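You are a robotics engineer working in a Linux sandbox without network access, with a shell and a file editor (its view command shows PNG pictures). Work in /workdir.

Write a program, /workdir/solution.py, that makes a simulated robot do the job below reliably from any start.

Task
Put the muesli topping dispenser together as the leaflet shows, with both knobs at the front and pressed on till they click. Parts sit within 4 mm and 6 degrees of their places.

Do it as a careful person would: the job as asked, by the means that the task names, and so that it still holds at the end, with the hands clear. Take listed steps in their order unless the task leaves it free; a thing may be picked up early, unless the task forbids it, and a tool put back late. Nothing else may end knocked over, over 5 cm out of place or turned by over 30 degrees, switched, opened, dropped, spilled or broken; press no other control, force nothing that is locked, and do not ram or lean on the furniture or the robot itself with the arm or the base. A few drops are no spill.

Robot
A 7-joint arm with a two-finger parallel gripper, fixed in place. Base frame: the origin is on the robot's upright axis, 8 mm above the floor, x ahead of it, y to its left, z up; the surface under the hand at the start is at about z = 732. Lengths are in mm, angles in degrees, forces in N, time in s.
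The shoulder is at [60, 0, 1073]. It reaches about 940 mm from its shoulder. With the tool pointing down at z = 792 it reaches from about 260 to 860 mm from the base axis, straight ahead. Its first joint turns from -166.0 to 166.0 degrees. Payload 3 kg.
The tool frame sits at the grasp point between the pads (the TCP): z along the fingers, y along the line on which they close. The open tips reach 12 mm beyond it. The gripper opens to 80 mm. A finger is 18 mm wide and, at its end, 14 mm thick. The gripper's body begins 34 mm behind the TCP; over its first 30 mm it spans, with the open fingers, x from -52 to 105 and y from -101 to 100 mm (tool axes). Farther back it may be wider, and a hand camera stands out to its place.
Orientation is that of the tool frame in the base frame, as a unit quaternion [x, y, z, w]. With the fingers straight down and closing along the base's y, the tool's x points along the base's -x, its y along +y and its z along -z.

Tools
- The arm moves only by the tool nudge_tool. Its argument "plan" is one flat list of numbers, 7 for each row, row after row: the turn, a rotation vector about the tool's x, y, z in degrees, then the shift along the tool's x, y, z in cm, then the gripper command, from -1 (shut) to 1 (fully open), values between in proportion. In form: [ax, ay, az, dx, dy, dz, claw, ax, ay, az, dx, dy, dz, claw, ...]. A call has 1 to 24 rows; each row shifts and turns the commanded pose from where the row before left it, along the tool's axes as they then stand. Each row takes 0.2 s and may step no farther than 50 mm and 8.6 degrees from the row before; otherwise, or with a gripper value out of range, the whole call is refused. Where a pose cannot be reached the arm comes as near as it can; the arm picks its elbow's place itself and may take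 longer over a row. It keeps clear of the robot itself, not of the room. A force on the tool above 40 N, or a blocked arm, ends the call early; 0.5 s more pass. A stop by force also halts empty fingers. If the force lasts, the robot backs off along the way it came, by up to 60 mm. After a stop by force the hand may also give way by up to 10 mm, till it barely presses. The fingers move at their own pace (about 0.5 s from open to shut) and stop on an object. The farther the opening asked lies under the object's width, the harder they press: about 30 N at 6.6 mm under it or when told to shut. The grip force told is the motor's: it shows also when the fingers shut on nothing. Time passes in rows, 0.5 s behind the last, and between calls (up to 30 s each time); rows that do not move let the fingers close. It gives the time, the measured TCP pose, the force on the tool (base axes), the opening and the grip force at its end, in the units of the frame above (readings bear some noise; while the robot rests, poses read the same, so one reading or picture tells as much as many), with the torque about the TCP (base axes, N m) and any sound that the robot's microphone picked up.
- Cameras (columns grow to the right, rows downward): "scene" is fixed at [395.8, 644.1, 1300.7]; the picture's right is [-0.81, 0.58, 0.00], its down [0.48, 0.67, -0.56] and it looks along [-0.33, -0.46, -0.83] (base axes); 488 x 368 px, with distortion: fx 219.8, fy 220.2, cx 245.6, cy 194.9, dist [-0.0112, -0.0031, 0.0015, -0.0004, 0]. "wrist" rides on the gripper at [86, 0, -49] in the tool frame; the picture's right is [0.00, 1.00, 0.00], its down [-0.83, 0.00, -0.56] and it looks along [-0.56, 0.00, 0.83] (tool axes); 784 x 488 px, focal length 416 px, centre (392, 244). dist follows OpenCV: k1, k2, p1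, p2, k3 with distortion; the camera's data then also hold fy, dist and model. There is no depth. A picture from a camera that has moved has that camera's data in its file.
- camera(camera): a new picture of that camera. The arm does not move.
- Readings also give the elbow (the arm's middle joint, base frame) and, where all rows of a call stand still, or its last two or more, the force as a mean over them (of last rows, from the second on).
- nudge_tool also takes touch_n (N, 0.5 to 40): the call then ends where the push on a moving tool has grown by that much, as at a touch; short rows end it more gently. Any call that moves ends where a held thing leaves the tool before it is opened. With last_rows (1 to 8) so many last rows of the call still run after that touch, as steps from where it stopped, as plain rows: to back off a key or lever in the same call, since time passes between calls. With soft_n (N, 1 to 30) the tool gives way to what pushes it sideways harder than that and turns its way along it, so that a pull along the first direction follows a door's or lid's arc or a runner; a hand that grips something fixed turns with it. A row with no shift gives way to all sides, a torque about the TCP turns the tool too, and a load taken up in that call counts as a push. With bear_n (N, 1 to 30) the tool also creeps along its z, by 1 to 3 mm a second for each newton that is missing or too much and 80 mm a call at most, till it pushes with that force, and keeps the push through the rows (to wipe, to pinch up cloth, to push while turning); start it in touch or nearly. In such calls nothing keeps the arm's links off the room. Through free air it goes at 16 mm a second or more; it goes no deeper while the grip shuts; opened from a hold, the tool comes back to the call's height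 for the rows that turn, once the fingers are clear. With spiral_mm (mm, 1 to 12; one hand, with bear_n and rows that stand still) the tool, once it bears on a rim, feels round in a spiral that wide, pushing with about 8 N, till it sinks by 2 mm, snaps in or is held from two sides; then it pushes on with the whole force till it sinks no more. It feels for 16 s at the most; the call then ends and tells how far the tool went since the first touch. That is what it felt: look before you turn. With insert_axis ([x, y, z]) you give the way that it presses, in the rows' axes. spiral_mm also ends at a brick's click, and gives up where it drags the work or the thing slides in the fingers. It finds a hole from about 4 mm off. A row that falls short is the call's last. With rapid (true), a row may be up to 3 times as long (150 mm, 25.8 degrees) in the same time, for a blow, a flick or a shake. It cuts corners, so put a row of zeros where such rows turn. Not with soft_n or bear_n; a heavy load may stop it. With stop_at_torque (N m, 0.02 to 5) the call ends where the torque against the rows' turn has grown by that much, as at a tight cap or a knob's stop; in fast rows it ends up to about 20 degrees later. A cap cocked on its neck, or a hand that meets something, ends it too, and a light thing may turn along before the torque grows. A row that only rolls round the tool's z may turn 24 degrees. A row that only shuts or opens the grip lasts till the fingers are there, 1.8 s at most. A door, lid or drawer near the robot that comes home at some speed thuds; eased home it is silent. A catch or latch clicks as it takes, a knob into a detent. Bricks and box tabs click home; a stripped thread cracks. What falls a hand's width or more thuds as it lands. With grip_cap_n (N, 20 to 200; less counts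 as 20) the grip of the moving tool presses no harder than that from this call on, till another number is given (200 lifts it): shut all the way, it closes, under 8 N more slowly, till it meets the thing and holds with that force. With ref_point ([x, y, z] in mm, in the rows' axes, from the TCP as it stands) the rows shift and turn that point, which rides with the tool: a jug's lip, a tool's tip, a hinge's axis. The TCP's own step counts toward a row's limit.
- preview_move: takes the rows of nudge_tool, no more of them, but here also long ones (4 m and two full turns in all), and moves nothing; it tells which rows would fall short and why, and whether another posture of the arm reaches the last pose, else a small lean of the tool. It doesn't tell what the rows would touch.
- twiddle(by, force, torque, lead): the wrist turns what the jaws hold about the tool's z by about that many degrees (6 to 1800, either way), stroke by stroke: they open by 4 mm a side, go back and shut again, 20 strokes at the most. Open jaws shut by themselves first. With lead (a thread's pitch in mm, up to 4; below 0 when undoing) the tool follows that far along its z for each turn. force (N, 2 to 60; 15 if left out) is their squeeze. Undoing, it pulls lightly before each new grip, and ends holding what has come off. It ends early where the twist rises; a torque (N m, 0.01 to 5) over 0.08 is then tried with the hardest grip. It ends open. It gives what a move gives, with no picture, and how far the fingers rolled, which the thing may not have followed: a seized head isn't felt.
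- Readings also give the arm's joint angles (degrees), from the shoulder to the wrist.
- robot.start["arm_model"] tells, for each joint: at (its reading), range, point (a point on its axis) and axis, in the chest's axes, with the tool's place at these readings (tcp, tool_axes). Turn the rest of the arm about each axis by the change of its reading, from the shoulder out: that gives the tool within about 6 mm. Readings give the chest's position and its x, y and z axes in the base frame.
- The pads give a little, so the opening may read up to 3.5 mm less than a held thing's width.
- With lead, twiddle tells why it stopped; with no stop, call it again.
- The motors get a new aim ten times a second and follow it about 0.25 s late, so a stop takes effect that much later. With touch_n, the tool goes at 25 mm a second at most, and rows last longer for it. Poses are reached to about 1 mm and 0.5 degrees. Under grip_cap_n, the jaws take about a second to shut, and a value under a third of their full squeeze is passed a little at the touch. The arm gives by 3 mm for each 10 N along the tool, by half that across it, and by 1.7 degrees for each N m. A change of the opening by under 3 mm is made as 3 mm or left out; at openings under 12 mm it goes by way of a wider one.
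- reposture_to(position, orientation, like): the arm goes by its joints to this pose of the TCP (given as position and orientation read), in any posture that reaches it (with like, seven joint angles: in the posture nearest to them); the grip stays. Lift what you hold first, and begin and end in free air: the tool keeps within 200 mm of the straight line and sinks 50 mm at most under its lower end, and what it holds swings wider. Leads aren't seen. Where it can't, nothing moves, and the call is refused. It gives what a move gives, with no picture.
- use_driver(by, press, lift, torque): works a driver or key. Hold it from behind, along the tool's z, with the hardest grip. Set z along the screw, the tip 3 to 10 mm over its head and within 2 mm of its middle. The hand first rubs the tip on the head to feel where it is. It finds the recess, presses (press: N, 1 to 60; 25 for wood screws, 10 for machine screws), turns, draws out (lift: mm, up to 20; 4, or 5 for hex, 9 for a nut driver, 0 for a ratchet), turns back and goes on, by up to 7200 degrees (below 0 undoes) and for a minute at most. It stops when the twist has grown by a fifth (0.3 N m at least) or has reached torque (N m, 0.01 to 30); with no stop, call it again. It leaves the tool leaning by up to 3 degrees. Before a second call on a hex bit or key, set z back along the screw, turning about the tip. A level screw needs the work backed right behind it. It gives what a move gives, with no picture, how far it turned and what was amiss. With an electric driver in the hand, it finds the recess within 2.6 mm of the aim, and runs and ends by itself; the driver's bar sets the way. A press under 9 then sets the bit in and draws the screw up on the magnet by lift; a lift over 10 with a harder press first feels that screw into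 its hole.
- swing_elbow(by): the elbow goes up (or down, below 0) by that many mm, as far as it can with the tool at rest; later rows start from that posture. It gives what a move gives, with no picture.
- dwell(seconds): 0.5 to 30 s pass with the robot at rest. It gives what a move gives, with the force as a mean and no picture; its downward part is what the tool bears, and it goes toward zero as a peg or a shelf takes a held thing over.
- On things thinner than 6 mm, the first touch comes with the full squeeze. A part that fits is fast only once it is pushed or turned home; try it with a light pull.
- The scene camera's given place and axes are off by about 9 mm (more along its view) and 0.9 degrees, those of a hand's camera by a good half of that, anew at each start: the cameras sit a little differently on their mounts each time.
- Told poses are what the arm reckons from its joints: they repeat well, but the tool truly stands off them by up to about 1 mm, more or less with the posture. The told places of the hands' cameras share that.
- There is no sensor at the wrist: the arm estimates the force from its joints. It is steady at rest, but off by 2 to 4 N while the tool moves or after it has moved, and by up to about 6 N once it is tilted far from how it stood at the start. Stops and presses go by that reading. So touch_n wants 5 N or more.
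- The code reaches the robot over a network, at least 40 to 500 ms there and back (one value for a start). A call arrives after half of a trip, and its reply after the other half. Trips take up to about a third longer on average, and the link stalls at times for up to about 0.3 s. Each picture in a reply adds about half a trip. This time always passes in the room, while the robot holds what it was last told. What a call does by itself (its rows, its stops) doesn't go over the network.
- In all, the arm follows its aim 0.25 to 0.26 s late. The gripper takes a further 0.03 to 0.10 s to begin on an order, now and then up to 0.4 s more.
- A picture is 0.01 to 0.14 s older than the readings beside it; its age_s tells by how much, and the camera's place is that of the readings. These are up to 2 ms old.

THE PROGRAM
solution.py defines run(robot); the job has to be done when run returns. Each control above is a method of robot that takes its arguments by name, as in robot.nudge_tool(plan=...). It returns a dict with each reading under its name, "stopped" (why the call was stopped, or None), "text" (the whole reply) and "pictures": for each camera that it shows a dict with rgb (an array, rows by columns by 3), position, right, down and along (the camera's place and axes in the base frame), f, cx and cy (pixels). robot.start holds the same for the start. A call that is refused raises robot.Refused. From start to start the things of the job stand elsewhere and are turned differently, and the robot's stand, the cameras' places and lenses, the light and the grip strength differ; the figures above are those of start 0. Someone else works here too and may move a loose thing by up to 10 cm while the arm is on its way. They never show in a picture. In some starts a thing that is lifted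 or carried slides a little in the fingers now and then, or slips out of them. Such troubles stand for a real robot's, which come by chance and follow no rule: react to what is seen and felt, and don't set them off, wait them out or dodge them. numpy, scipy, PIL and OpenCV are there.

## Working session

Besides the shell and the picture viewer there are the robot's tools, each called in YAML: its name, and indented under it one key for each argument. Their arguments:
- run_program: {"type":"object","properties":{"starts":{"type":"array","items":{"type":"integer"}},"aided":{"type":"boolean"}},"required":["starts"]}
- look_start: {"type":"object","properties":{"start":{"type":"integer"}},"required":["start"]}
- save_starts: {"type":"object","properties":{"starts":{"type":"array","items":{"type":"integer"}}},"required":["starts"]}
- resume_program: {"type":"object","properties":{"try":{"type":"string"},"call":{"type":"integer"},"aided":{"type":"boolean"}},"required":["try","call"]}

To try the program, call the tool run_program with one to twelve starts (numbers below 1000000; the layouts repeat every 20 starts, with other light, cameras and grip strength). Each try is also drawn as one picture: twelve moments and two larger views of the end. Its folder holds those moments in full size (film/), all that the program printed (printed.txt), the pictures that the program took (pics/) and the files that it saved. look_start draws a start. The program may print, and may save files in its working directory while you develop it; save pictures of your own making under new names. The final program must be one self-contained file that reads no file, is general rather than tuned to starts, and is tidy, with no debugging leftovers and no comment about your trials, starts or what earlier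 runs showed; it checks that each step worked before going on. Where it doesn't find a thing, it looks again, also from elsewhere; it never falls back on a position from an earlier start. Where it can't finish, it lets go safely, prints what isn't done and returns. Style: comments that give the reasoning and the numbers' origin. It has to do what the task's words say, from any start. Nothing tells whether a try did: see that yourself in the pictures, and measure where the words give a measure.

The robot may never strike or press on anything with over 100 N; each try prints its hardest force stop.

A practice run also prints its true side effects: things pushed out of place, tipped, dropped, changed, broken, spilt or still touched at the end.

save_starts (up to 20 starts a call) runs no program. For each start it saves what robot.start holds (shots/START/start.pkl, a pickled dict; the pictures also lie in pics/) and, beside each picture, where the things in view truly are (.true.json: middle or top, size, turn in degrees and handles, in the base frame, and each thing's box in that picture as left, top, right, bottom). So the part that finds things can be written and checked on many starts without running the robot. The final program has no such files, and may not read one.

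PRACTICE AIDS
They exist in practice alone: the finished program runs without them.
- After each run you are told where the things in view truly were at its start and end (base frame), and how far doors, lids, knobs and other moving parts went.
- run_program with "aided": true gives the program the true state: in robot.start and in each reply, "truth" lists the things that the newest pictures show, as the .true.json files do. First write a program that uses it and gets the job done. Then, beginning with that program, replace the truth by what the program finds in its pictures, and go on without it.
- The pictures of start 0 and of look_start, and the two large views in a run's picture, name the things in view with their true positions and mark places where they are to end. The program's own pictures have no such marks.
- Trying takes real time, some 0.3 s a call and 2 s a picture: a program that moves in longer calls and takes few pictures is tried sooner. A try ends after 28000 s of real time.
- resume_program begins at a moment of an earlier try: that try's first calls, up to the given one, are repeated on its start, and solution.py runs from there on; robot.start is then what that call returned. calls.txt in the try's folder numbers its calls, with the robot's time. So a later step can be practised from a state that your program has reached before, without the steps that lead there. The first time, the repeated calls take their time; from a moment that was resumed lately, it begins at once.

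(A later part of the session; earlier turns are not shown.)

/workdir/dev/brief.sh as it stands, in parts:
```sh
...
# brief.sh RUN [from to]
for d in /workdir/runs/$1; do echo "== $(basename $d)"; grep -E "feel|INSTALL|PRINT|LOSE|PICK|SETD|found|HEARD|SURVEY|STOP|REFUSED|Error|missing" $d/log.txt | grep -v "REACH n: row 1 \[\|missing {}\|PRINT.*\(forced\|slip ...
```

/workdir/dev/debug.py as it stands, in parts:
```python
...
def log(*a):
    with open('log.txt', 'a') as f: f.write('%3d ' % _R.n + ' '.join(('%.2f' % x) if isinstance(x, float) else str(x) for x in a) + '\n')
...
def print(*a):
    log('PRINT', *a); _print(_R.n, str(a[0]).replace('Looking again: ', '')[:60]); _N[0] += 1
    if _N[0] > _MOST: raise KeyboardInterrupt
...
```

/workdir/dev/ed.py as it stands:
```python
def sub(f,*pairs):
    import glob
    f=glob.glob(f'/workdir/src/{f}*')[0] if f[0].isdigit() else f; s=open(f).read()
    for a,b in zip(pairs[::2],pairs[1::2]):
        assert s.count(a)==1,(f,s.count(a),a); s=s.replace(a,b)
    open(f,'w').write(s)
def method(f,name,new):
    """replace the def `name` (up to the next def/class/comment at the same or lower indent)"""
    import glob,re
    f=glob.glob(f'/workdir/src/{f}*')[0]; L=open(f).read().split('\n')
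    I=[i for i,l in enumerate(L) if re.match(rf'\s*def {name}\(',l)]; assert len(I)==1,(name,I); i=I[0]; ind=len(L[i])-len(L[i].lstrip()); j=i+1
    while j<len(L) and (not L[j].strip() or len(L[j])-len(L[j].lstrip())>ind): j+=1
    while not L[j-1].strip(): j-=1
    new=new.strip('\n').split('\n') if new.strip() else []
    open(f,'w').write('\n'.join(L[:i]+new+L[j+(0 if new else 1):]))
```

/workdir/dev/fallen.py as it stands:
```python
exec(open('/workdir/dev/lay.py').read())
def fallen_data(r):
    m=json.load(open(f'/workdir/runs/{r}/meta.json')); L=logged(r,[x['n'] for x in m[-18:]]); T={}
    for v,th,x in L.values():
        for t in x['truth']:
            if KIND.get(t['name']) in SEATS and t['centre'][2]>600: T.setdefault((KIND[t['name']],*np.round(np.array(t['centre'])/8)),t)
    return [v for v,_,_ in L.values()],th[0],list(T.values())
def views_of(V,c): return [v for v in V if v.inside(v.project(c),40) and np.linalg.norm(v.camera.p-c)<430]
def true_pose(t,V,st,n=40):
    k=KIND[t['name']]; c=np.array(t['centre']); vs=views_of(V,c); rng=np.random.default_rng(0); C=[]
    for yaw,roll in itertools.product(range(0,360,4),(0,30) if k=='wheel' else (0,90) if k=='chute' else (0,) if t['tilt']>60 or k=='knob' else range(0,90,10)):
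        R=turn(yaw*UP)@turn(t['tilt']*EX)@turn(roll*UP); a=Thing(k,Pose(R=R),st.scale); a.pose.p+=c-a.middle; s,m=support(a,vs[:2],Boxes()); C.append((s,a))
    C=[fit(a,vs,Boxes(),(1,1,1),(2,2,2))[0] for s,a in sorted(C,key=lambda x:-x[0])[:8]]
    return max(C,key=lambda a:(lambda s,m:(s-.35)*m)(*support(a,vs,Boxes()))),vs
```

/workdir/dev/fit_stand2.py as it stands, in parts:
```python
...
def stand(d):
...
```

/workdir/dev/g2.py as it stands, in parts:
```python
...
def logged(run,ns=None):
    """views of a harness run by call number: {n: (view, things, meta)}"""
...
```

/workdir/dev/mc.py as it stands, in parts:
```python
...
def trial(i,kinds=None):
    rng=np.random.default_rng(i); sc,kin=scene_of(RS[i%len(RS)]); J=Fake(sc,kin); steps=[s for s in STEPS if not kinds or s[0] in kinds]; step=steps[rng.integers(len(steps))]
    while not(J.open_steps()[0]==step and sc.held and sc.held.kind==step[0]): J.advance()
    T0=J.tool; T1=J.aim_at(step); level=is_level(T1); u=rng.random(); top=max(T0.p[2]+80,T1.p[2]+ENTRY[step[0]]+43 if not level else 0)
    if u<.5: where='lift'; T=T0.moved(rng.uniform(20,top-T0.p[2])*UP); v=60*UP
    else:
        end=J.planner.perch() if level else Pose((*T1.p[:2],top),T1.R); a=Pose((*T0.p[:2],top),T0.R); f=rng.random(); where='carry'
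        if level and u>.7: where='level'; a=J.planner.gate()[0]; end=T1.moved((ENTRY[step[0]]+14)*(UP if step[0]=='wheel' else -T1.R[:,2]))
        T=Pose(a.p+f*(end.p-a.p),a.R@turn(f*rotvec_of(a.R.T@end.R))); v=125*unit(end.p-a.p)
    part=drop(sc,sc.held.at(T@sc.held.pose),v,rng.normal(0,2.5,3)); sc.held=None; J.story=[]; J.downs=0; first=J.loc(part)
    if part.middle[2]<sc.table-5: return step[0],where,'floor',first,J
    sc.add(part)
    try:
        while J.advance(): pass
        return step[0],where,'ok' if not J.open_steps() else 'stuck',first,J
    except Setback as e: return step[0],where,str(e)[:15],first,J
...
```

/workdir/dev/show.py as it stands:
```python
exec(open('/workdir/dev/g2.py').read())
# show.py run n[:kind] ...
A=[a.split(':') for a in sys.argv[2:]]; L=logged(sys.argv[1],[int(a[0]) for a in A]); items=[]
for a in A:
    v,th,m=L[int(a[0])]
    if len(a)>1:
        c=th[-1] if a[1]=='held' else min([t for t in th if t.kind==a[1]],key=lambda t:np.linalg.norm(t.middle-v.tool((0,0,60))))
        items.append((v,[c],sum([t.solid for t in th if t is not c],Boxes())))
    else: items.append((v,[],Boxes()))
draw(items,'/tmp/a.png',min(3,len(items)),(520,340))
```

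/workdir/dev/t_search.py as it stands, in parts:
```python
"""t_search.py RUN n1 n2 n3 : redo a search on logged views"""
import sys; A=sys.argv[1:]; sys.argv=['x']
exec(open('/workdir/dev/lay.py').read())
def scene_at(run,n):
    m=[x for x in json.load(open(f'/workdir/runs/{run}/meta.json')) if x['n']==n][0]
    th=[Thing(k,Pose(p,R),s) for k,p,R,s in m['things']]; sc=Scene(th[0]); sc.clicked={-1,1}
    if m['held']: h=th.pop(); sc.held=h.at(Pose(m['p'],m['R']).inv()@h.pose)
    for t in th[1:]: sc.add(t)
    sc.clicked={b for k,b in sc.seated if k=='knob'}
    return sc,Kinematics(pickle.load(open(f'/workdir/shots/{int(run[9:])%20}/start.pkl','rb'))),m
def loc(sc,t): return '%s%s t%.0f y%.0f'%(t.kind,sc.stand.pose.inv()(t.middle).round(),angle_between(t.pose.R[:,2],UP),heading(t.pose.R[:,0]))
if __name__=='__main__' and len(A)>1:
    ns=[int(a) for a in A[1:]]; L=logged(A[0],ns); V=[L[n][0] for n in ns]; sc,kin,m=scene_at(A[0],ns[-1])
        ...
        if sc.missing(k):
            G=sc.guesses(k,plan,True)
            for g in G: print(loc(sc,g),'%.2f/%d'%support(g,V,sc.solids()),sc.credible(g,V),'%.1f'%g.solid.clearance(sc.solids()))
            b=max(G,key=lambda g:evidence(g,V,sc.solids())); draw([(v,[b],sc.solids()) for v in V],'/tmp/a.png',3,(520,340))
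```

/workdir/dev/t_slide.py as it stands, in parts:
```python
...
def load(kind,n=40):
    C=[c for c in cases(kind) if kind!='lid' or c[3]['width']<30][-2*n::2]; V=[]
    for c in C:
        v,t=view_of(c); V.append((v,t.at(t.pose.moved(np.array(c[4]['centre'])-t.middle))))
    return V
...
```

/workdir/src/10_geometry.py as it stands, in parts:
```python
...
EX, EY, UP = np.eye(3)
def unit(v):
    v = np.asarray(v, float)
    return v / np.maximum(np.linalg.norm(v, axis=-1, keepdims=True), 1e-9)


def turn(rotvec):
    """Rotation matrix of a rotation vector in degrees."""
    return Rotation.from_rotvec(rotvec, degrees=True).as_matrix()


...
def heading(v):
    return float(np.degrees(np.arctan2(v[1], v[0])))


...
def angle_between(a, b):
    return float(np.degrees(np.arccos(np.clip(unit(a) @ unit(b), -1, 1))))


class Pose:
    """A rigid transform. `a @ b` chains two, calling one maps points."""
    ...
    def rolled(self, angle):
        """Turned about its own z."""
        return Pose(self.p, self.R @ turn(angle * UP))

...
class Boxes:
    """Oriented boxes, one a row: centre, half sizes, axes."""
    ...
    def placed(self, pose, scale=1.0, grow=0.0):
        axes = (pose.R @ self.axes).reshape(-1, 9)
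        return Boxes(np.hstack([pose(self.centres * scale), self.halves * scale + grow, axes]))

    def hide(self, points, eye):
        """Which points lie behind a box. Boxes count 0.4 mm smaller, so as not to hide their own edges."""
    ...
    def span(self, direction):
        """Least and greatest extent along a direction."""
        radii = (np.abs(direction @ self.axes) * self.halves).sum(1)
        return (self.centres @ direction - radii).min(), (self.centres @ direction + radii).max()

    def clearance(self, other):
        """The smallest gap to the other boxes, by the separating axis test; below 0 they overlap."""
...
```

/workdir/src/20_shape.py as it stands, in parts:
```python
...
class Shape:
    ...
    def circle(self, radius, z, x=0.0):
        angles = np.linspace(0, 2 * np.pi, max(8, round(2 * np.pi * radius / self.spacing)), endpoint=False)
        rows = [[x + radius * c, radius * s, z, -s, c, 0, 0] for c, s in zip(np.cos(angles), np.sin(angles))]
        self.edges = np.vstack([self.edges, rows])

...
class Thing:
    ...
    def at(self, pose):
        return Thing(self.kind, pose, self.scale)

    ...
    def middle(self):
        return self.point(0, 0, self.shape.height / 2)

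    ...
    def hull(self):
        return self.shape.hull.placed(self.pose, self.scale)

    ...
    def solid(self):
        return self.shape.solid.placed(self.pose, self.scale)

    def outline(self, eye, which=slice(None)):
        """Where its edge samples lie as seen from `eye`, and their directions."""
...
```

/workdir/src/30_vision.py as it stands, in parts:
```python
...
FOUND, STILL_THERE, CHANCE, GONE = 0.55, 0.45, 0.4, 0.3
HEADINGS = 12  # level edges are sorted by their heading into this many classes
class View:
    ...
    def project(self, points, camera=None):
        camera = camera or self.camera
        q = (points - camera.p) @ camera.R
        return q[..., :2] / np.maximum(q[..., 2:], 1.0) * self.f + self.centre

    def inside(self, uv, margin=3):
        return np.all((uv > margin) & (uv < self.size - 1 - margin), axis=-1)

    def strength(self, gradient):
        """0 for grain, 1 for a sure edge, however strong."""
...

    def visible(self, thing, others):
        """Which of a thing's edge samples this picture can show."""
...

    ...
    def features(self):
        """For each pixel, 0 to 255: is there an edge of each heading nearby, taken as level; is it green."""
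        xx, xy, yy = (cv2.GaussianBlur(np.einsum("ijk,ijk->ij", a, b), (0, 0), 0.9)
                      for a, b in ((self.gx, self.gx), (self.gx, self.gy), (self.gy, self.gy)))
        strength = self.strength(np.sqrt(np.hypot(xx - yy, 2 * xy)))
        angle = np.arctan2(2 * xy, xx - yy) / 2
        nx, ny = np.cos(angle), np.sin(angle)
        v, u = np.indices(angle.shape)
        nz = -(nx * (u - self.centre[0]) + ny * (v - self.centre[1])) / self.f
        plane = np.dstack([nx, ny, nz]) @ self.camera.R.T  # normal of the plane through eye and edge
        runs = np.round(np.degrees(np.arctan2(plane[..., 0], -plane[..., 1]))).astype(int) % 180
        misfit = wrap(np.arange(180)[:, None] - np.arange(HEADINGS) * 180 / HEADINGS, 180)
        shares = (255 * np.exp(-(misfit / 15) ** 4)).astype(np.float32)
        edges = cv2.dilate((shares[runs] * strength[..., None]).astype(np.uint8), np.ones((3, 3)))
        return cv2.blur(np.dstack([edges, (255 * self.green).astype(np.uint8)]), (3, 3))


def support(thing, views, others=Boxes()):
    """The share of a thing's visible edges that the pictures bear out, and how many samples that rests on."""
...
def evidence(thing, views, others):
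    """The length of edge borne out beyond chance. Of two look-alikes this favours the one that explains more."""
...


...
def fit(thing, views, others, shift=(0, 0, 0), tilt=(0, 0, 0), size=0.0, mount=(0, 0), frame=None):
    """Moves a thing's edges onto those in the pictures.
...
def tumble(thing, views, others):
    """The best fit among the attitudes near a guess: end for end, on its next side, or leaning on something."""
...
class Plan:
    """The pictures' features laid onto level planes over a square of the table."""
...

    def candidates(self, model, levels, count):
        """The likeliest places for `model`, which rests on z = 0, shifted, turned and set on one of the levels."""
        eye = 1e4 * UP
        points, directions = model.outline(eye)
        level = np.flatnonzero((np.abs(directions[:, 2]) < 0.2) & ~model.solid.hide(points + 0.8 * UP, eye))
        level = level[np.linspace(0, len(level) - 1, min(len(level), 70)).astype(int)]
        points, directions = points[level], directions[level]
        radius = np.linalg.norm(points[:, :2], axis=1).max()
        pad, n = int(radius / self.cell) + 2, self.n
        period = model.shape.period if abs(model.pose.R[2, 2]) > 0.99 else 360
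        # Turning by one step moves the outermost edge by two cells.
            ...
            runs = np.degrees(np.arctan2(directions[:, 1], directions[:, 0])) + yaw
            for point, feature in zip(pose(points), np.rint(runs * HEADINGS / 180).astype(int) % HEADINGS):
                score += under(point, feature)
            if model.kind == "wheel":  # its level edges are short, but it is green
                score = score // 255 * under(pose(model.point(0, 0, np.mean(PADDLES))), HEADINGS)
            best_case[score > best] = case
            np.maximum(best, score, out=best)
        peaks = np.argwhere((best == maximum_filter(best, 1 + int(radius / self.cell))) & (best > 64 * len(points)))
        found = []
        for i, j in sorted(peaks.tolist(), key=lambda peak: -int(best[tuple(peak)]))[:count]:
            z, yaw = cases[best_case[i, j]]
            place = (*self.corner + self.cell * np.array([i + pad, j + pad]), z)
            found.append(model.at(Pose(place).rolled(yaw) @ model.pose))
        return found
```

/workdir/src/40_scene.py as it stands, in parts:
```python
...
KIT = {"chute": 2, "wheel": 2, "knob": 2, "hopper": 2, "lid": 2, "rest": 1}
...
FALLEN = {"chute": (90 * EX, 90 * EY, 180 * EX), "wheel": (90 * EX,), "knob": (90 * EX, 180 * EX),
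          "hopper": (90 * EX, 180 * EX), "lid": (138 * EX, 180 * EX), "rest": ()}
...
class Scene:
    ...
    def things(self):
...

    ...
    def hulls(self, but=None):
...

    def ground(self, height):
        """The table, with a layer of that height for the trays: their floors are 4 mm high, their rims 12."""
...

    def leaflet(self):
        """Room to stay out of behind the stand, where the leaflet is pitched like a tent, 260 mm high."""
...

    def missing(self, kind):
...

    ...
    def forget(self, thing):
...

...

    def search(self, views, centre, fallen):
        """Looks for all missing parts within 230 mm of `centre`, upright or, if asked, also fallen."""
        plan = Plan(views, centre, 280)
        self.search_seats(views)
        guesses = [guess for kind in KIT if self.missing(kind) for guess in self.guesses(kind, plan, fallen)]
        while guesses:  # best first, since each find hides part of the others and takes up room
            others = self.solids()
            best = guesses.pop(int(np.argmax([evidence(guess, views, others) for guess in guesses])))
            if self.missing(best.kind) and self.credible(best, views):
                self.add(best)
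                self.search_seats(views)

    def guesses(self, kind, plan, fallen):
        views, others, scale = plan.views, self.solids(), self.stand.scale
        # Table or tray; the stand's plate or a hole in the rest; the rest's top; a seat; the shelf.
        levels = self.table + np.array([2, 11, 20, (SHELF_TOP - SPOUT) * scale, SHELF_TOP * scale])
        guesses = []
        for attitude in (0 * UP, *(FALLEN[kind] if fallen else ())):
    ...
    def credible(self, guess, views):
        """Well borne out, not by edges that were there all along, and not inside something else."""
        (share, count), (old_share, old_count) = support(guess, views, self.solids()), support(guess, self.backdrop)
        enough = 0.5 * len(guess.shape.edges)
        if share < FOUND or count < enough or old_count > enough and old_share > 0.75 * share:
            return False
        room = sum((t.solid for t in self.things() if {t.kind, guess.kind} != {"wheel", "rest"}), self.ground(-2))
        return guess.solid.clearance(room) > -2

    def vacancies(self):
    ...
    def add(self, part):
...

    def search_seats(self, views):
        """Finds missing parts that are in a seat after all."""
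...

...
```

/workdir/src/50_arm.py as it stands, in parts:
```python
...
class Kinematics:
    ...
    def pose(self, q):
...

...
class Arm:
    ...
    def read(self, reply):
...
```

```bash
cd /workdir && python3 - <<'E'
import sys; sys.path.insert(0,'/workdir/dev')
from ed import *
sub('30','''    def candidates(self, model, levels, count):
        """The likeliest places for `model`, which rests on z = 0, shifted, turned and set on one of the levels."""
''','''    def candidates(self, model, levels):
        """`model`, which rests on z = 0, shifted, turned and set on one of the levels; the likeliest first."""
''','''        found = []
        for i, j in sorted(peaks.tolist(), key=lambda peak: -int(best[tuple(peak)]))[:count]:
''','''        for i, j in sorted(peaks.tolist(), key=lambda peak: -int(best[tuple(peak)])):
''','''            found.append(model.at(Pose(place).rolled(yaw) @ model.pose))
        return found
''','''            yield model.at(Pose(place).rolled(yaw) @ model.pose)
''')
method('40','search','''
    def search(self, views, centre, fallen):
        """Looks for all missing parts within 230 mm of `centre`, upright or, if asked, also fallen."""
        plan = Plan(views, centre, 280)
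        self.search_seats(views)
        # On the table or a tray, on the stand's plate or in the rest, on the rest; else on top of anything.
        low = self.table + np.array([2, 11, 20])
        high = np.arange(self.table + 26, self.hulls().span(UP)[1] + 6, 6)
        for levels in (low, high)[:1 + fallen]:
            guesses = [g for kind in KIT if self.missing(kind) for g in self.guesses(kind, plan, levels, fallen)]
            while guesses:  # best first, since each find hides part of the others and takes up room
                others = self.solids()
                best = guesses.pop(int(np.argmax([evidence(guess, views, others) for guess in guesses])))
                if self.missing(best.kind) and self.credible(best, views):
                    self.add(best)
                    self.search_seats(views)
''')
method('40','guesses','''
    def guesses(self, kind, plan, levels, fallen):
        views, others, guesses = plan.views, self.solids(), []
        for attitude in (0 * UP, *(FALLEN[kind] if fallen else ())):
            model = Thing(kind, Pose(R=turn(attitude)), self.stand.scale)
            model.pose.p -= (*model.middle[:2], model.solid.span(UP)[0] if attitude.any() else 0)
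            tilt = (3, 3, 4) if attitude.any() else (0, 0, {"wheel": 20, "knob": 0}.get(kind, 4))
            candidates = (c for c in plan.candidates(model, levels) if self.can_rest(c, 8))
            guesses += [fit(c, views, others, (2, 2, 5), tilt)[0] for c in itertools.islice(candidates, 5)]
        guesses.sort(key=lambda guess: -evidence(guess, views, others))
        return guesses[:8] + [tumble(guess, views, others) for guess in guesses[:3] if fallen]

    def can_rest(self, guess, tolerance):
        """Whether a thing there would be neither inside something else nor in mid-air."""
        solids = sum((t.solid for t in self.things() if {t.kind, guess.kind} != {"wheel", "rest"}), self.ground(-2))
        return (guess.solid.clearance(solids) > -tolerance
                and guess.hull.clearance(self.hulls() + self.ground(22)) < tolerance)
''')
sub('40','''        """Well borne out, not by edges that were there all along, and not inside something else."""''','''        """Well borne out, not by edges that were there all along, and in a place where it can be."""''',
'''        if share < FOUND or count < enough or old_count > enough and old_share > 0.75 * share:
            return False
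        room = sum((t.solid for t in self.things() if {t.kind, guess.kind} != {"wheel", "rest"}), self.ground(-2))
        return guess.solid.clearance(room) > -2
''','''        old = old_count > enough and old_share > 0.75 * share
        return share >= FOUND and count >= enough and not old and self.can_rest(guess, 2)
''')
sub('/workdir/dev/t_search.py','G=sc.guesses(k,plan,True)','''t0=time.time(); G=sc.guesses(k,plan,sc.table+np.array([2,11,20]),True)+sc.guesses(k,plan,np.arange(sc.table+26,sc.hulls().span(UP)[1]+6,6),True); print('%.0f s'%(time.time()-t0))''',
'for g in G: print','for g in sorted(G,key=lambda g:-evidence(g,V,sc.solids()))[:4]: print')
E
python3 dev/t_search.py 039_start3 62 66 70; cat dev/t_fall.py | head -30
```

```text
15 s
chute[-307.  -44.   37.] t0 y137 0.78/316 False -12.8
chute[-307.  -44.   37.] t0 y137 0.78/316 False -12.8
chute[-320.  -45.   45.] t92 y120 0.65/130 False -6.6
chute[-306.  -44.   58.] t179 y137 0.51/237 False -3.8
exec(open('/workdir/dev/fallen.py').read())
TP=pickle.load(open('dev/fallen.pkl','rb'))
def test(tag,st,known,kind,vs,c,true):
    sc=Scene(st); sc.loose=list(known); t0=time.time(); P=Plan(vs,c,280); G=sc.guesses(kind,P,True); o=sc.solids()
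    G=[g for g in G if g.solid.clearance(o)>-2]; G.sort(key=lambda g:-evidence(g,vs,o))
    def d(g): return np.linalg.norm(g.middle-true.middle),angle_between(g.pose.R[:,2],true.pose.R[:,2])
    f=lambda g:'%4.0f %.2f/%d d%.0f a%.0f%s'%(evidence(g,vs,o),*support(g,vs,o),*d(g),'' if sc.credible(g,vs) else ' x') if g else '-'
    body=Pose(true.shape.hull.centres[0]*true.scale); fl=true.at(true.pose@body@Pose(R=turn(180*EX))@body.inv()); fl=fit(fl,vs,o,[2]*3,[2]*3)[0]
    print(tag,kind,'t%.0f'%angle_between(true.pose.R[:,2],UP),'%.0fs'%(time.time()-t0),'true %.0f flip %.0f'%(evidence(true,vs,o),evidence(fl,vs,o)),'| best',f(G[0]),'| far',f(next((g for g in G if d(g)[0]>50),None)))
for r in sys.argv[1:]:
    V,st,T=fallen_data(r)
    th=[Thing(k,Pose(p,R),st.scale) for k,p,R in TP[r]]+[Thing(KIND[t['name']],Pose((*t['centre'][:2],t['foot_top_z'][0])).rolled(t['yaw']),st.scale) for t in T if t['tilt']<10]
    for t in th:
        if t.pose.R[2,2]>.99 and t.kind not in('knob','lid'): continue
        i=int(np.clip(round(st.pose.inv()(t.middle)[0]/290),-1,1))+1; c=st.pose(((-290,-30,30),(0,-130,30),(290,-30,30))[i])
        vs=V[6*i:6*i+3]; t=t if t.pose.R[2,2]<.99 else th.__setitem__(th.index(t),u:=fit(t,vs,Boxes(),(1,1,1))[0]) or u
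        test(r[4:],st,[u for u in th if u is not t],t.kind,vs,c,t)
```

View /tmp/a.png

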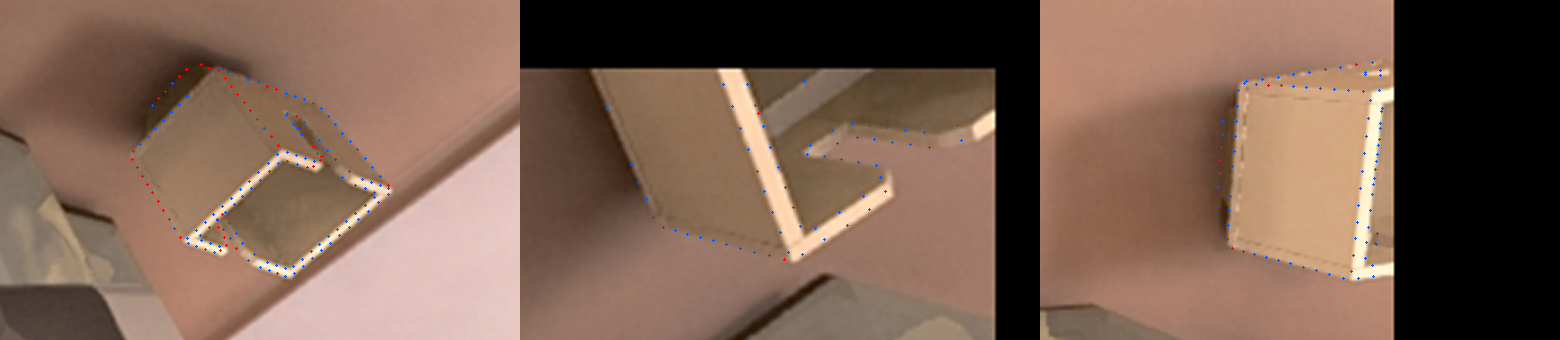

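```bash
cd /workdir && python3 dev/show.py 039_start3 62:stand 66:stand 70:stand; python3 - <<'E'
import json
m=[x for x in json.load(open('/workdir/runs/039_start3/meta.json')) if x['n']==70][0]
print([t for t in m['truth'] if 'cream' in t['name']])
E
```

```text
[{'name': 'cream chute', 'centre': [308.0, 558.0, 778.0], 'size': [52.0, 52.0, 67.0], 'yaw': 137.0, 'tilt': 0, 'foot_top_z': [744.0, 811.0]}, {'name': 'cream chute', 'centre': [505.0, 382.0, 840.0], 'size': [52.0, 52.0, 67.0], 'yaw': 161.0, 'tilt': 43, 'foot_top_z': [798.0, 883.0]}]
```

View /tmp/a.png

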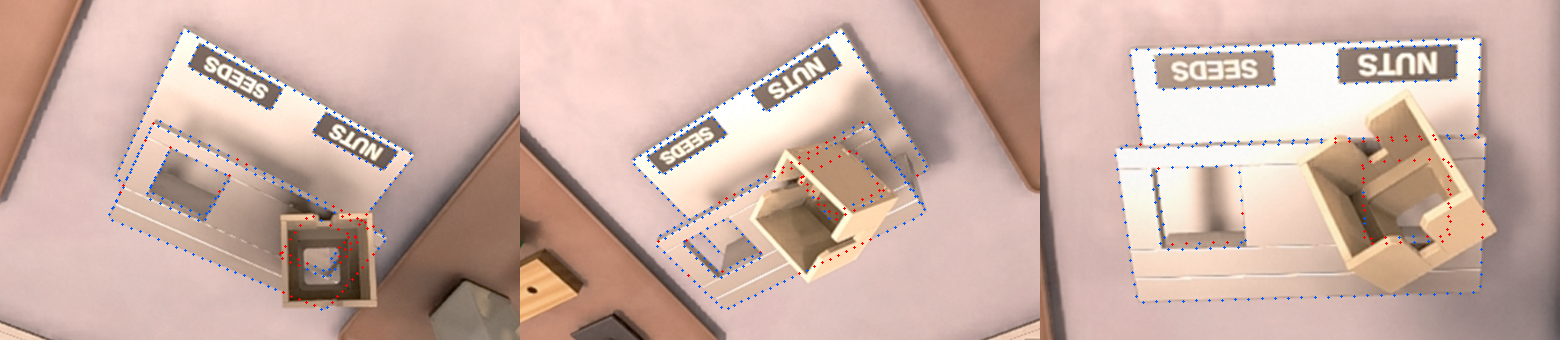

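```bash
cd /workdir && cat > /tmp/t.py <<'E'
import sys; B=sys.argv[1:]; sys.argv=['x']
src=open('/workdir/dev/mc.py').read().replace("    sc.add(part)\n    try:","    J.part=part; return step[0],where,'x',first,J\n    try:")
exec(src)
C=Counter()
for i in range(int(B[0]),int(B[1])):
    k,where,res,first,J=trial(i)
    if res=='floor': C[k,'floor']+=1; continue
    p=J.part; up=p.pose.R[2]
    a=min(angle_between(up,turn(y*UP)@turn(att)[2]) for att in (0*UP,*FALLEN[k]) for y in range(0,360,p.shape.period))
    C[k,'odd' if a>15 else 'plain']+=1
    if a>15: print(i,first,'%.0f'%a,end='; ')
print(sorted(C.items()))
E
(OMP_NUM_THREADS=1 timeout 560 python3 /tmp/t.py 0 110 > /tmp/o1 2>&1 &  OMP_NUM_THREADS=1 timeout 560 python3 /tmp/t.py 110 220 > /tmp/o2 2>&1; wait); cat /tmp/o1 /tmp/o2
```

```text
13 lid[  7. -13.  98.] t106 32; 14 chute[-389.  -63.   37.] t61 29; 18 lid[170.  53.  23.] t17 17; 32 lid[153.  81.  27.] t20 20; 34 chute[-101.  -86.   39.] t90 27; 35 chute[-331.  -26.   40.] t40 40; 42 chute[-199.  -70.   36.] t75 15; 48 chute[-181.    4.   38.] t53 37; 74 chute[-145.  -59.   38.] t89 20; 77 chute[-134. -118.   35.] t90 19; 78 hopper[-148.  103.   37.] t90 29; 79 chute[-397.  -41.   36.] t61 29; 81 chute[-320.  -57.   34.] t61 29; 87 hopper[-120.   13.   64.] t34 34; 90 hopper[-120.  -53.   60.] t17 17; 94 chute[-11. -88.  38.] t105 15; 97 chute[-300. -133.   34.] t61 29; 100 hopper[-127.   32.   60.] t26 26; 108 chute[-184.  -49.   41.] t42 42; [(('chute', 'odd'), 12), (('chute', 'plain'), 12), (('hopper', 'floor'), 1), (('hopper', 'odd'), 4), (('hopper', 'plain'), 21), (('knob', 'floor'), 1), (('knob', 'plain'), 23), (('lid', 'odd'), 3), (('lid', 'plain'), 23), (('wheel', 'plain'), 10)]
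113 wheel[171. -13.  25.] t108 19; 116 wheel[-49.  -2. 102.] t75 31; 120 wheel[367.  49.  23.] t111 21; 121 wheel[309. -52.  31.] t65 27; 141 wheel[205. -28.  20.] t90 26; 155 chute[-202.   18.   34.] t61 29; 157 chute[-134.  -25.   32.] t60 30; 167 hopper[-130.    2.   67.] t39 39; 170 hopper[-33. 114.  58.] t131 41; 173 lid[112.  62.  21.] t21 21; 174 wheel[ 52.  -3. 128.] t73 19; 186 chute[57.  5. 96.] t27 27; 191 chute[-161.  -24.   40.] t42 42; [(('chute', 'odd'), 4), (('chute', 'plain'), 16), (('hopper', 'floor'), 1), (('hopper', 'odd'), 2), (('hopper', 'plain'), 17), (('knob', 'plain'), 26), (('lid', 'odd'), 1), (('lid', 'plain'), 19), (('wheel', 'odd'), 6), (('wheel', 'plain'), 18)]
```

```bash
cd /workdir && cat dev/fallen.py | head -20; cat > dev/cases.py <<'E'
import sys; A=sys.argv[1:]; sys.argv=['x']
exec(open('/workdir/dev/t_search.py').read().replace("import sys; A=sys.argv[1:]; sys.argv=['x']","").replace("if __name__=='__main__' and len(A)>1","if 0"))
import re
def cases(pattern):
    """surveys of harness runs that found a fallen or moved part (or were listed by hand)"""
    for d in sorted(glob.glob(f'/workdir/runs/{pattern}')):
        r=d.split('/')[-1]
        try: M=json.load(open(d+'/meta.json')); L=open(d+'/log.txt').read().split('\n')
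        except Exception: continue
        N=[x['n'] for x in M]; seen=[]
        for l in L:
            m=re.match(r' *(\d+) +found loose (\w+)@\[([^\]]*)\]',l)
            if m and int(m[1])>50:
                p=np.array(m[3].split(),float)
                if any(np.linalg.norm(p-q)<12 for q in seen): continue
                seen.append(p); i=N.index(int(m[1])); yield r,N[i-2:i+1],m[2],p,N[i+1] if i+1<len(N) else None
def load_case(r,ns,kind,p,nxt):
    L=logged(r,ns); V=[L[n][0] for n in ns]; sc,kin,m=scene_at(r,nxt or ns[-1]); P=sc.stand.pose(p); true=None
    for t in sc.things():
        if t.kind==kind and np.linalg.norm(t.middle-P)<3: sc.forget(t); true=t
    v=V[-1].camera; c=v.p+v.R[:,2]*(sc.table+30-v.p[2])/v.R[2,2]
    return sc,V,c,P,true
E
cat > /tmp/t.py <<'E'
exec(open('/workdir/dev/cases.py').read())
from scipy.ndimage import uniform_filter
def edge_planes(self):
    xx, xy, yy = (cv2.GaussianBlur(np.einsum("ijk,ijk->ij", a, b), (0, 0), 0.9) for a, b in ((self.gx, self.gx), (self.gx, self.gy), (self.gy, self.gy)))
    g=np.sqrt(np.hypot(xx - yy, 2 * xy)); strength = self.strength(g)
    angle = np.arctan2(2 * xy, xx - yy) / 2
    nx, ny = np.cos(angle), np.sin(angle)
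    v, u = np.indices(angle.shape)
    nz = -(nx * (u - self.centre[0]) + ny * (v - self.centre[1])) / self.f
    return (strength>.5)&(g>.8*cv2.dilate(g,np.ones((3,3)))), unit(np.dstack([nx, ny, nz]) @ self.camera.R.T)
def cloud(V,c,z0,z1):
    E=[edge_planes(v) for v in V]; g=np.arange(-230,230,1.5); xy=c[:2]+np.stack(np.meshgrid(g,g),-1).reshape(-1,2); P=[];D=[]
    for z in np.arange(z0,z1,2):
        p=np.c_[xy,np.full(len(xy),z)]; N=np.zeros((len(p),0,3))
        for v,(e,n) in zip(V,E):
            uv=v.project(p); u,w=np.clip(np.rint(uv),0,v.size-1).astype(int).T; k=e[w,u]&v.inside(uv)
            p,N=p[k],np.concatenate([N[k],n[w[k],u[k],None]],1)
        _,s,vt=np.linalg.svd(N); d=vt[:,2]; k=(s[:,2]<.07)&(np.abs((d*unit(p-V[2].camera.p)).sum(1))<.85); P.append(p[k]); D.append(d[k])
    return np.vstack(P),np.vstack(D)
C=[('039_start3',[62,66,70],'chute',np.array([-46,-5,100.]),None)]+list(cases('03[2-9]*'))
if __name__=='__main__' and not A:
  print(len(C)); ims=[]
  for cs in [C[0]]+C[3::6][:7]:
    sc,V,c,P,true=load_case(*cs); t0=time.time(); p,d=cloud(V,c,sc.table+16,sc.hulls().span(UP)[1]+100); n0=len(p)
    known=sc.hulls().placed(Pose(),grow=4)+sc.leaflet(); k=~np.any([known.hide(p,v.camera.p) for v in V],0)
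    near=np.linalg.norm(p-P,axis=1)<50; print(cs[0],cs[2],n0,k.sum(),(k&near).sum(),'%.1f s'%(time.time()-t0))
    im=np.full((380,380,3),255,np.uint8); q=np.clip(((p-c)[:,:2]*.8+190).astype(int),0,379); im[q[:,1],q[:,0]]=190; im[q[k,1],q[k,0]]=0; cv2.circle(im,tuple(((P-c)[:2]*.8+190).astype(int).tolist()),45,(255,0,0)); cv2.putText(im,cs[2],(3,14),0,.5,(0,0,255)); im[0]=im[:,0]=0; ims.append(im)
  ims+=[0*im]*(-len(ims)%4); Image.fromarray(np.vstack([np.hstack(ims[k:k+4]) for k in range(0,len(ims),4)])).save('/tmp/a.png')
E
cp /tmp/t.py dev/t_cloud.py; python3 dev/t_cloud.py
```

```text
exec(open('/workdir/dev/lay.py').read())
def fallen_data(r):
    m=json.load(open(f'/workdir/runs/{r}/meta.json')); L=logged(r,[x['n'] for x in m[-18:]]); T={}
    for v,th,x in L.values():
        for t in x['truth']:
            if KIND.get(t['name']) in SEATS and t['centre'][2]>600: T.setdefault((KIND[t['name']],*np.round(np.array(t['centre'])/8)),t)
    return [v for v,_,_ in L.values()],th[0],list(T.values())
def views_of(V,c): return [v for v in V if v.inside(v.project(c),40) and np.linalg.norm(v.camera.p-c)<430]
def true_pose(t,V,st,n=40):
    k=KIND[t['name']]; c=np.array(t['centre']); vs=views_of(V,c); rng=np.random.default_rng(0); C=[]
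    for yaw,roll in itertools.product(range(0,360,4),(0,30) if k=='wheel' else (0,90) if k=='chute' else (0,) if t['tilt']>60 or k=='knob' else range(0,90,10)):
        R=turn(yaw*UP)@turn(t['tilt']*EX)@turn(roll*UP); a=Thing(k,Pose(R=R),st.scale); a.pose.p+=c-a.middle; s,m=support(a,vs[:2],Boxes()); C.append((s,a))
    C=[fit(a,vs,Boxes(),(1,1,1),(2,2,2))[0] for s,a in sorted(C,key=lambda x:-x[0])[:8]]
    return max(C,key=lambda a:(lambda s,m:(s-.35)*m)(*support(a,vs,Boxes()))),vs
42
039_start3 chute 16010 10434 506 1.0 s
032_start15 knob 12885 7398 253 1.0 s
037_start15 knob 19539 15614 453 1.1 s
039_start13 wheel 14755 11861 1308 0.9 s
039_start13 wheel 15058 14076 50 1.1 s
039_start2 wheel 11508 8061 374 0.9 s
039_start7 chute 9520 5184 526 0.9 s
039_start7 wheel 4507 3871 728 0.9 s
```

View /tmp/a.png

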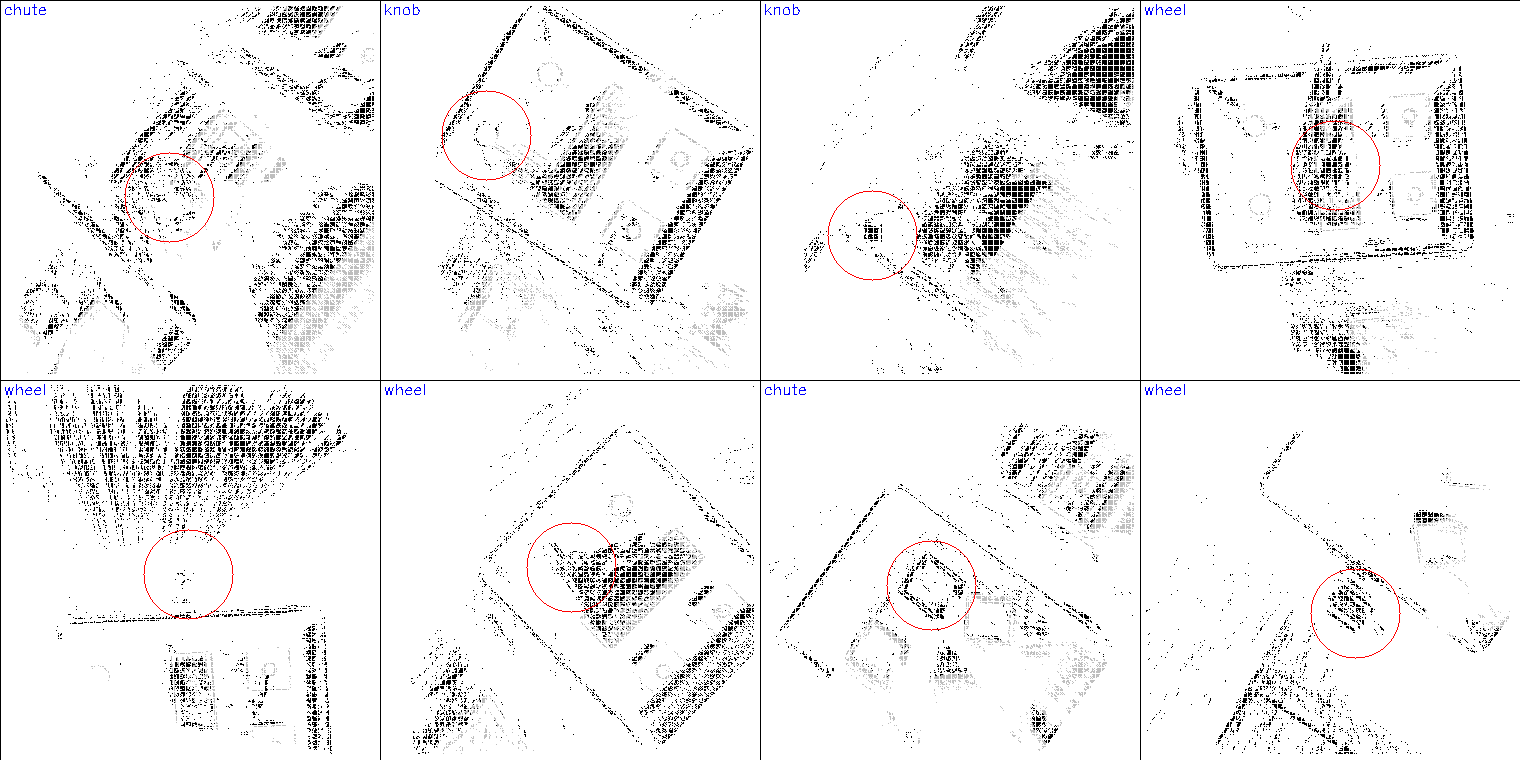

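```bash
cd /workdir && cat > dev/space.py <<'E'
def spread_directions(count):
    """Unit vectors spread evenly over the sphere along a golden-angle spiral, from the top down."""
    z, angle = 1 - (2 * np.arange(count) + 1) / count, np.arange(count) * np.pi * (3 - 5 ** 0.5)
    return np.array([np.sqrt(1 - z ** 2) * np.cos(angle), np.sqrt(1 - z ** 2) * np.sin(angle), z]).T


class Space:
    """The pictures' edges laid into a block of 4 mm cells, once for each of 60 directions an edge may have."""

    CELL, DIRECTIONS = 4.0, spread_directions(120)[:60]

    def __init__(self, views, low, high, known):
        self.low, self.shape = np.array(low), ((np.array(high) - low) // self.CELL).astype(int)[::-1]
        self.strides = np.array([1, self.shape[2], self.shape[1] * self.shape[2]])
        points = (self.low + self.CELL * np.indices(self.shape)[::-1].reshape(3, -1).T).astype(np.float32)
        self.cells = np.zeros((len(self.DIRECTIONS), len(points)), np.int16)
        solids = sum((t.solid for t in known), Boxes())
        for view in views:
            edges = cv2.blur(cv2.dilate(view.features[..., :HEADINGS], np.ones((3, 3))), (5, 5))
            contrast = (edges.astype(np.int16) - cv2.blur(edges, (31, 31))) // 3
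            old = np.zeros(edges.shape, np.uint8)
            for thing in known:
                p, d = thing.outline(view.camera.p, view.visible(thing, solids))
                for part in (-0.3, 0, 0.3):
                    u, v = np.clip(np.rint(view.project(p + part * thing.shape.spacing * d)), 0, view.size - 1).astype(int).T
                    old[v, u, self.heading_class(p - view.camera.p, d)] = 1
            contrast[cv2.dilate(old, np.ones((9, 9))) > 0] = 0
            uv = view.project(points)
            shown = view.inside(uv)
            u, v = np.rint(uv[shown]).astype(int).T
            pixel, rays = (v * view.size[0] + u) * HEADINGS, points[shown] - view.camera.p.astype(np.float32)
            for cells, direction in zip(self.cells, self.DIRECTIONS.astype(np.float32)):
                cells[shown] += contrast.ravel()[pixel + self.heading_class(rays, direction)]

    @staticmethod
    def heading_class(rays, directions):
        level = directions[..., :2] * rays[:, 2:] - rays[:, :2] * directions[..., 2:]
        return np.rint(np.arctan2(level[:, 1], level[:, 0]) * (HEADINGS / np.pi)).astype(np.int8) % HEADINGS

    def candidates(self, kind, scale, count=400, step=10, samples=60):
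        model, found = Thing(kind, Pose(), scale), []
        pad = int(np.linalg.norm(model.outline(UP)[0] - model.middle, axis=1).max() / self.CELL + 2) * self.strides.sum()
        cells = np.pad(self.cells, ((0, 0), (pad, 0)))
        n = cells.shape[1] - 2 * pad
        for up in spread_directions(count):
            if heading(up) % 360 >= model.shape.period:
                continue
            tilt = Pose(R=turn(unit(np.cross(up, UP)) * angle_between(up, UP))) @ Pose(-model.middle)
            points, directions = model.at(tilt).outline(1e4 * UP)
            top = np.flatnonzero((np.abs(directions[:, 2]) < 0.9) & ~model.at(tilt).solid.hide(points + 0.8 * UP, 1e4 * UP))
            top = top[np.linspace(0, len(top) - 1, samples).astype(int)]
            for yaw in range(0, 360, step):
                R, score = turn(yaw * UP), np.zeros(n, np.int16)
                offsets = pad + np.rint(points[top] @ R.T / self.CELL).astype(int) @ self.strides
                for offset, k in zip(offsets, np.abs(directions[top] @ R.T @ self.DIRECTIONS.T).argmax(1)):
                    score += cells[k, offset:offset + n]
                place = self.low + self.CELL * np.array(np.unravel_index(score.argmax(), self.shape))[::-1]
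                found.append((score.max(), model.at(Pose(place, R) @ tilt)))
        return sorted(found, key=lambda pair: -pair[0])
E
cat > dev/t_space.py <<'E'
exec(open('/workdir/dev/cases.py').read()); exec(open('/workdir/dev/space.py').read())
C=[('039_start3',[62,66,70],'chute',np.array([-46,-5,100.]),None)]+list(cases('03[2-9]*'))
for i in map(int,A):
    cs=C[i]; sc,V,c,P,true=load_case(*cs); t0=time.time(); S=Space(V,(*c[:2]-220,sc.table),(*c[:2]+220,sc.hulls().span(UP)[1]+110),sc.things()); t1=time.time()
    F=S.candidates(cs[2],sc.stand.scale); t2=time.time(); o=sc.solids()
    near=[k for k,(s,g) in enumerate(F) if np.linalg.norm(g.middle-P)<10]; far=[s for s,g in F if np.linalg.norm(g.middle-P)>40]
    G=[fit(g,V,o,(3,3,4),(5,5,5))[0] for s,g in F[:40]]; E=[evidence(g,V,o) for g in G]; b=G[int(np.argmax(E))]
    print(i,cs[0],cs[2],'t %.0f+%.0f+%.0f'%(t1-t0,t2-t1,time.time()-t2),'ranks',near[:4],F[near[0]][0] if near else 0,far[:1],'best #%d'%np.argmax(E),loc(sc,b),'%.2f'%support(b,V,o)[0],'d %.0f'%np.linalg.norm(b.middle-P),true and 't%.0f'%angle_between(true.pose.R[:,2],UP),flush=True)
E
export OMP_NUM_THREADS=1; (timeout 570 python3 dev/t_space.py 0 3 9 15 21 > /tmp/o1 2>&1 & timeout 570 python3 dev/t_space.py 27 33 39 30 36 > /tmp/o2 2>&1; wait); cat /tmp/o1 /tmp/o2
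```

```text
0 039_start3 chute t 2+11+2 ranks [0, 1, 2, 3] 3385 [np.int16(2598)] best #9 chute[-46.  -4.  99.] t43 y-19 0.83 d 1 None
3 032_start15 knob t 2+3+1 ranks [0, 1, 2, 3] 7599 [np.int16(3902)] best #36 knob[ 220. -125.   16.] t0 y90 0.86 d 0 t0
9 037_start15 knob t 2+3+2 ranks [0, 1, 2, 3] 5655 [np.int16(2984)] best #39 knob[-100. -153.   15.] t89 y94 0.69 d 0 t89
15 039_start13 wheel t 2+4+2 ranks [201, 1492, 2178, 2234] 2369 [np.int16(3611)] best #15 wheel[383. -27.  22.] t93 y-88 0.69 d 114 t91
21 039_start13 wheel t 2+4+2 ranks [9, 17, 23, 30] 4520 [np.int16(2372)] best #9 wheel[452. -16.  38.] t0 y131 0.70 d 0 t0
27 039_start2 wheel t 3+5+2 ranks [0, 1, 2, 3] 3691 [np.int16(2643)] best #37 wheel[265. -82.  20.] t90 y141 0.63 d 15 t92
33 039_start7 chute t 2+11+2 ranks [1, 2, 7, 17] 4231 [np.int16(4232)] best #7 chute[-257.  -82.   42.] t0 y-52 0.79 d 0 t0
39 039_start7 wheel t 3+4+2 ranks [0, 1, 2, 3] 3348 [np.int16(2577)] best #32 wheel[-489.  -18.   17.] t89 y127 0.58 d 0 t89
30 039_start2 hopper t 2+5+3 ranks [0, 2, 3, 5] 4430 [np.int16(2933)] best #14 hopper[-98. 133.  26.] t90 y107 0.73 d 0 t90
36 039_start7 lid t 2+6+2 ranks [0, 1, 2, 3] 4861 [np.int16(2976)] best #7 lid[354. 114.  20.] t1 y-90 0.63 d 0 t0
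```

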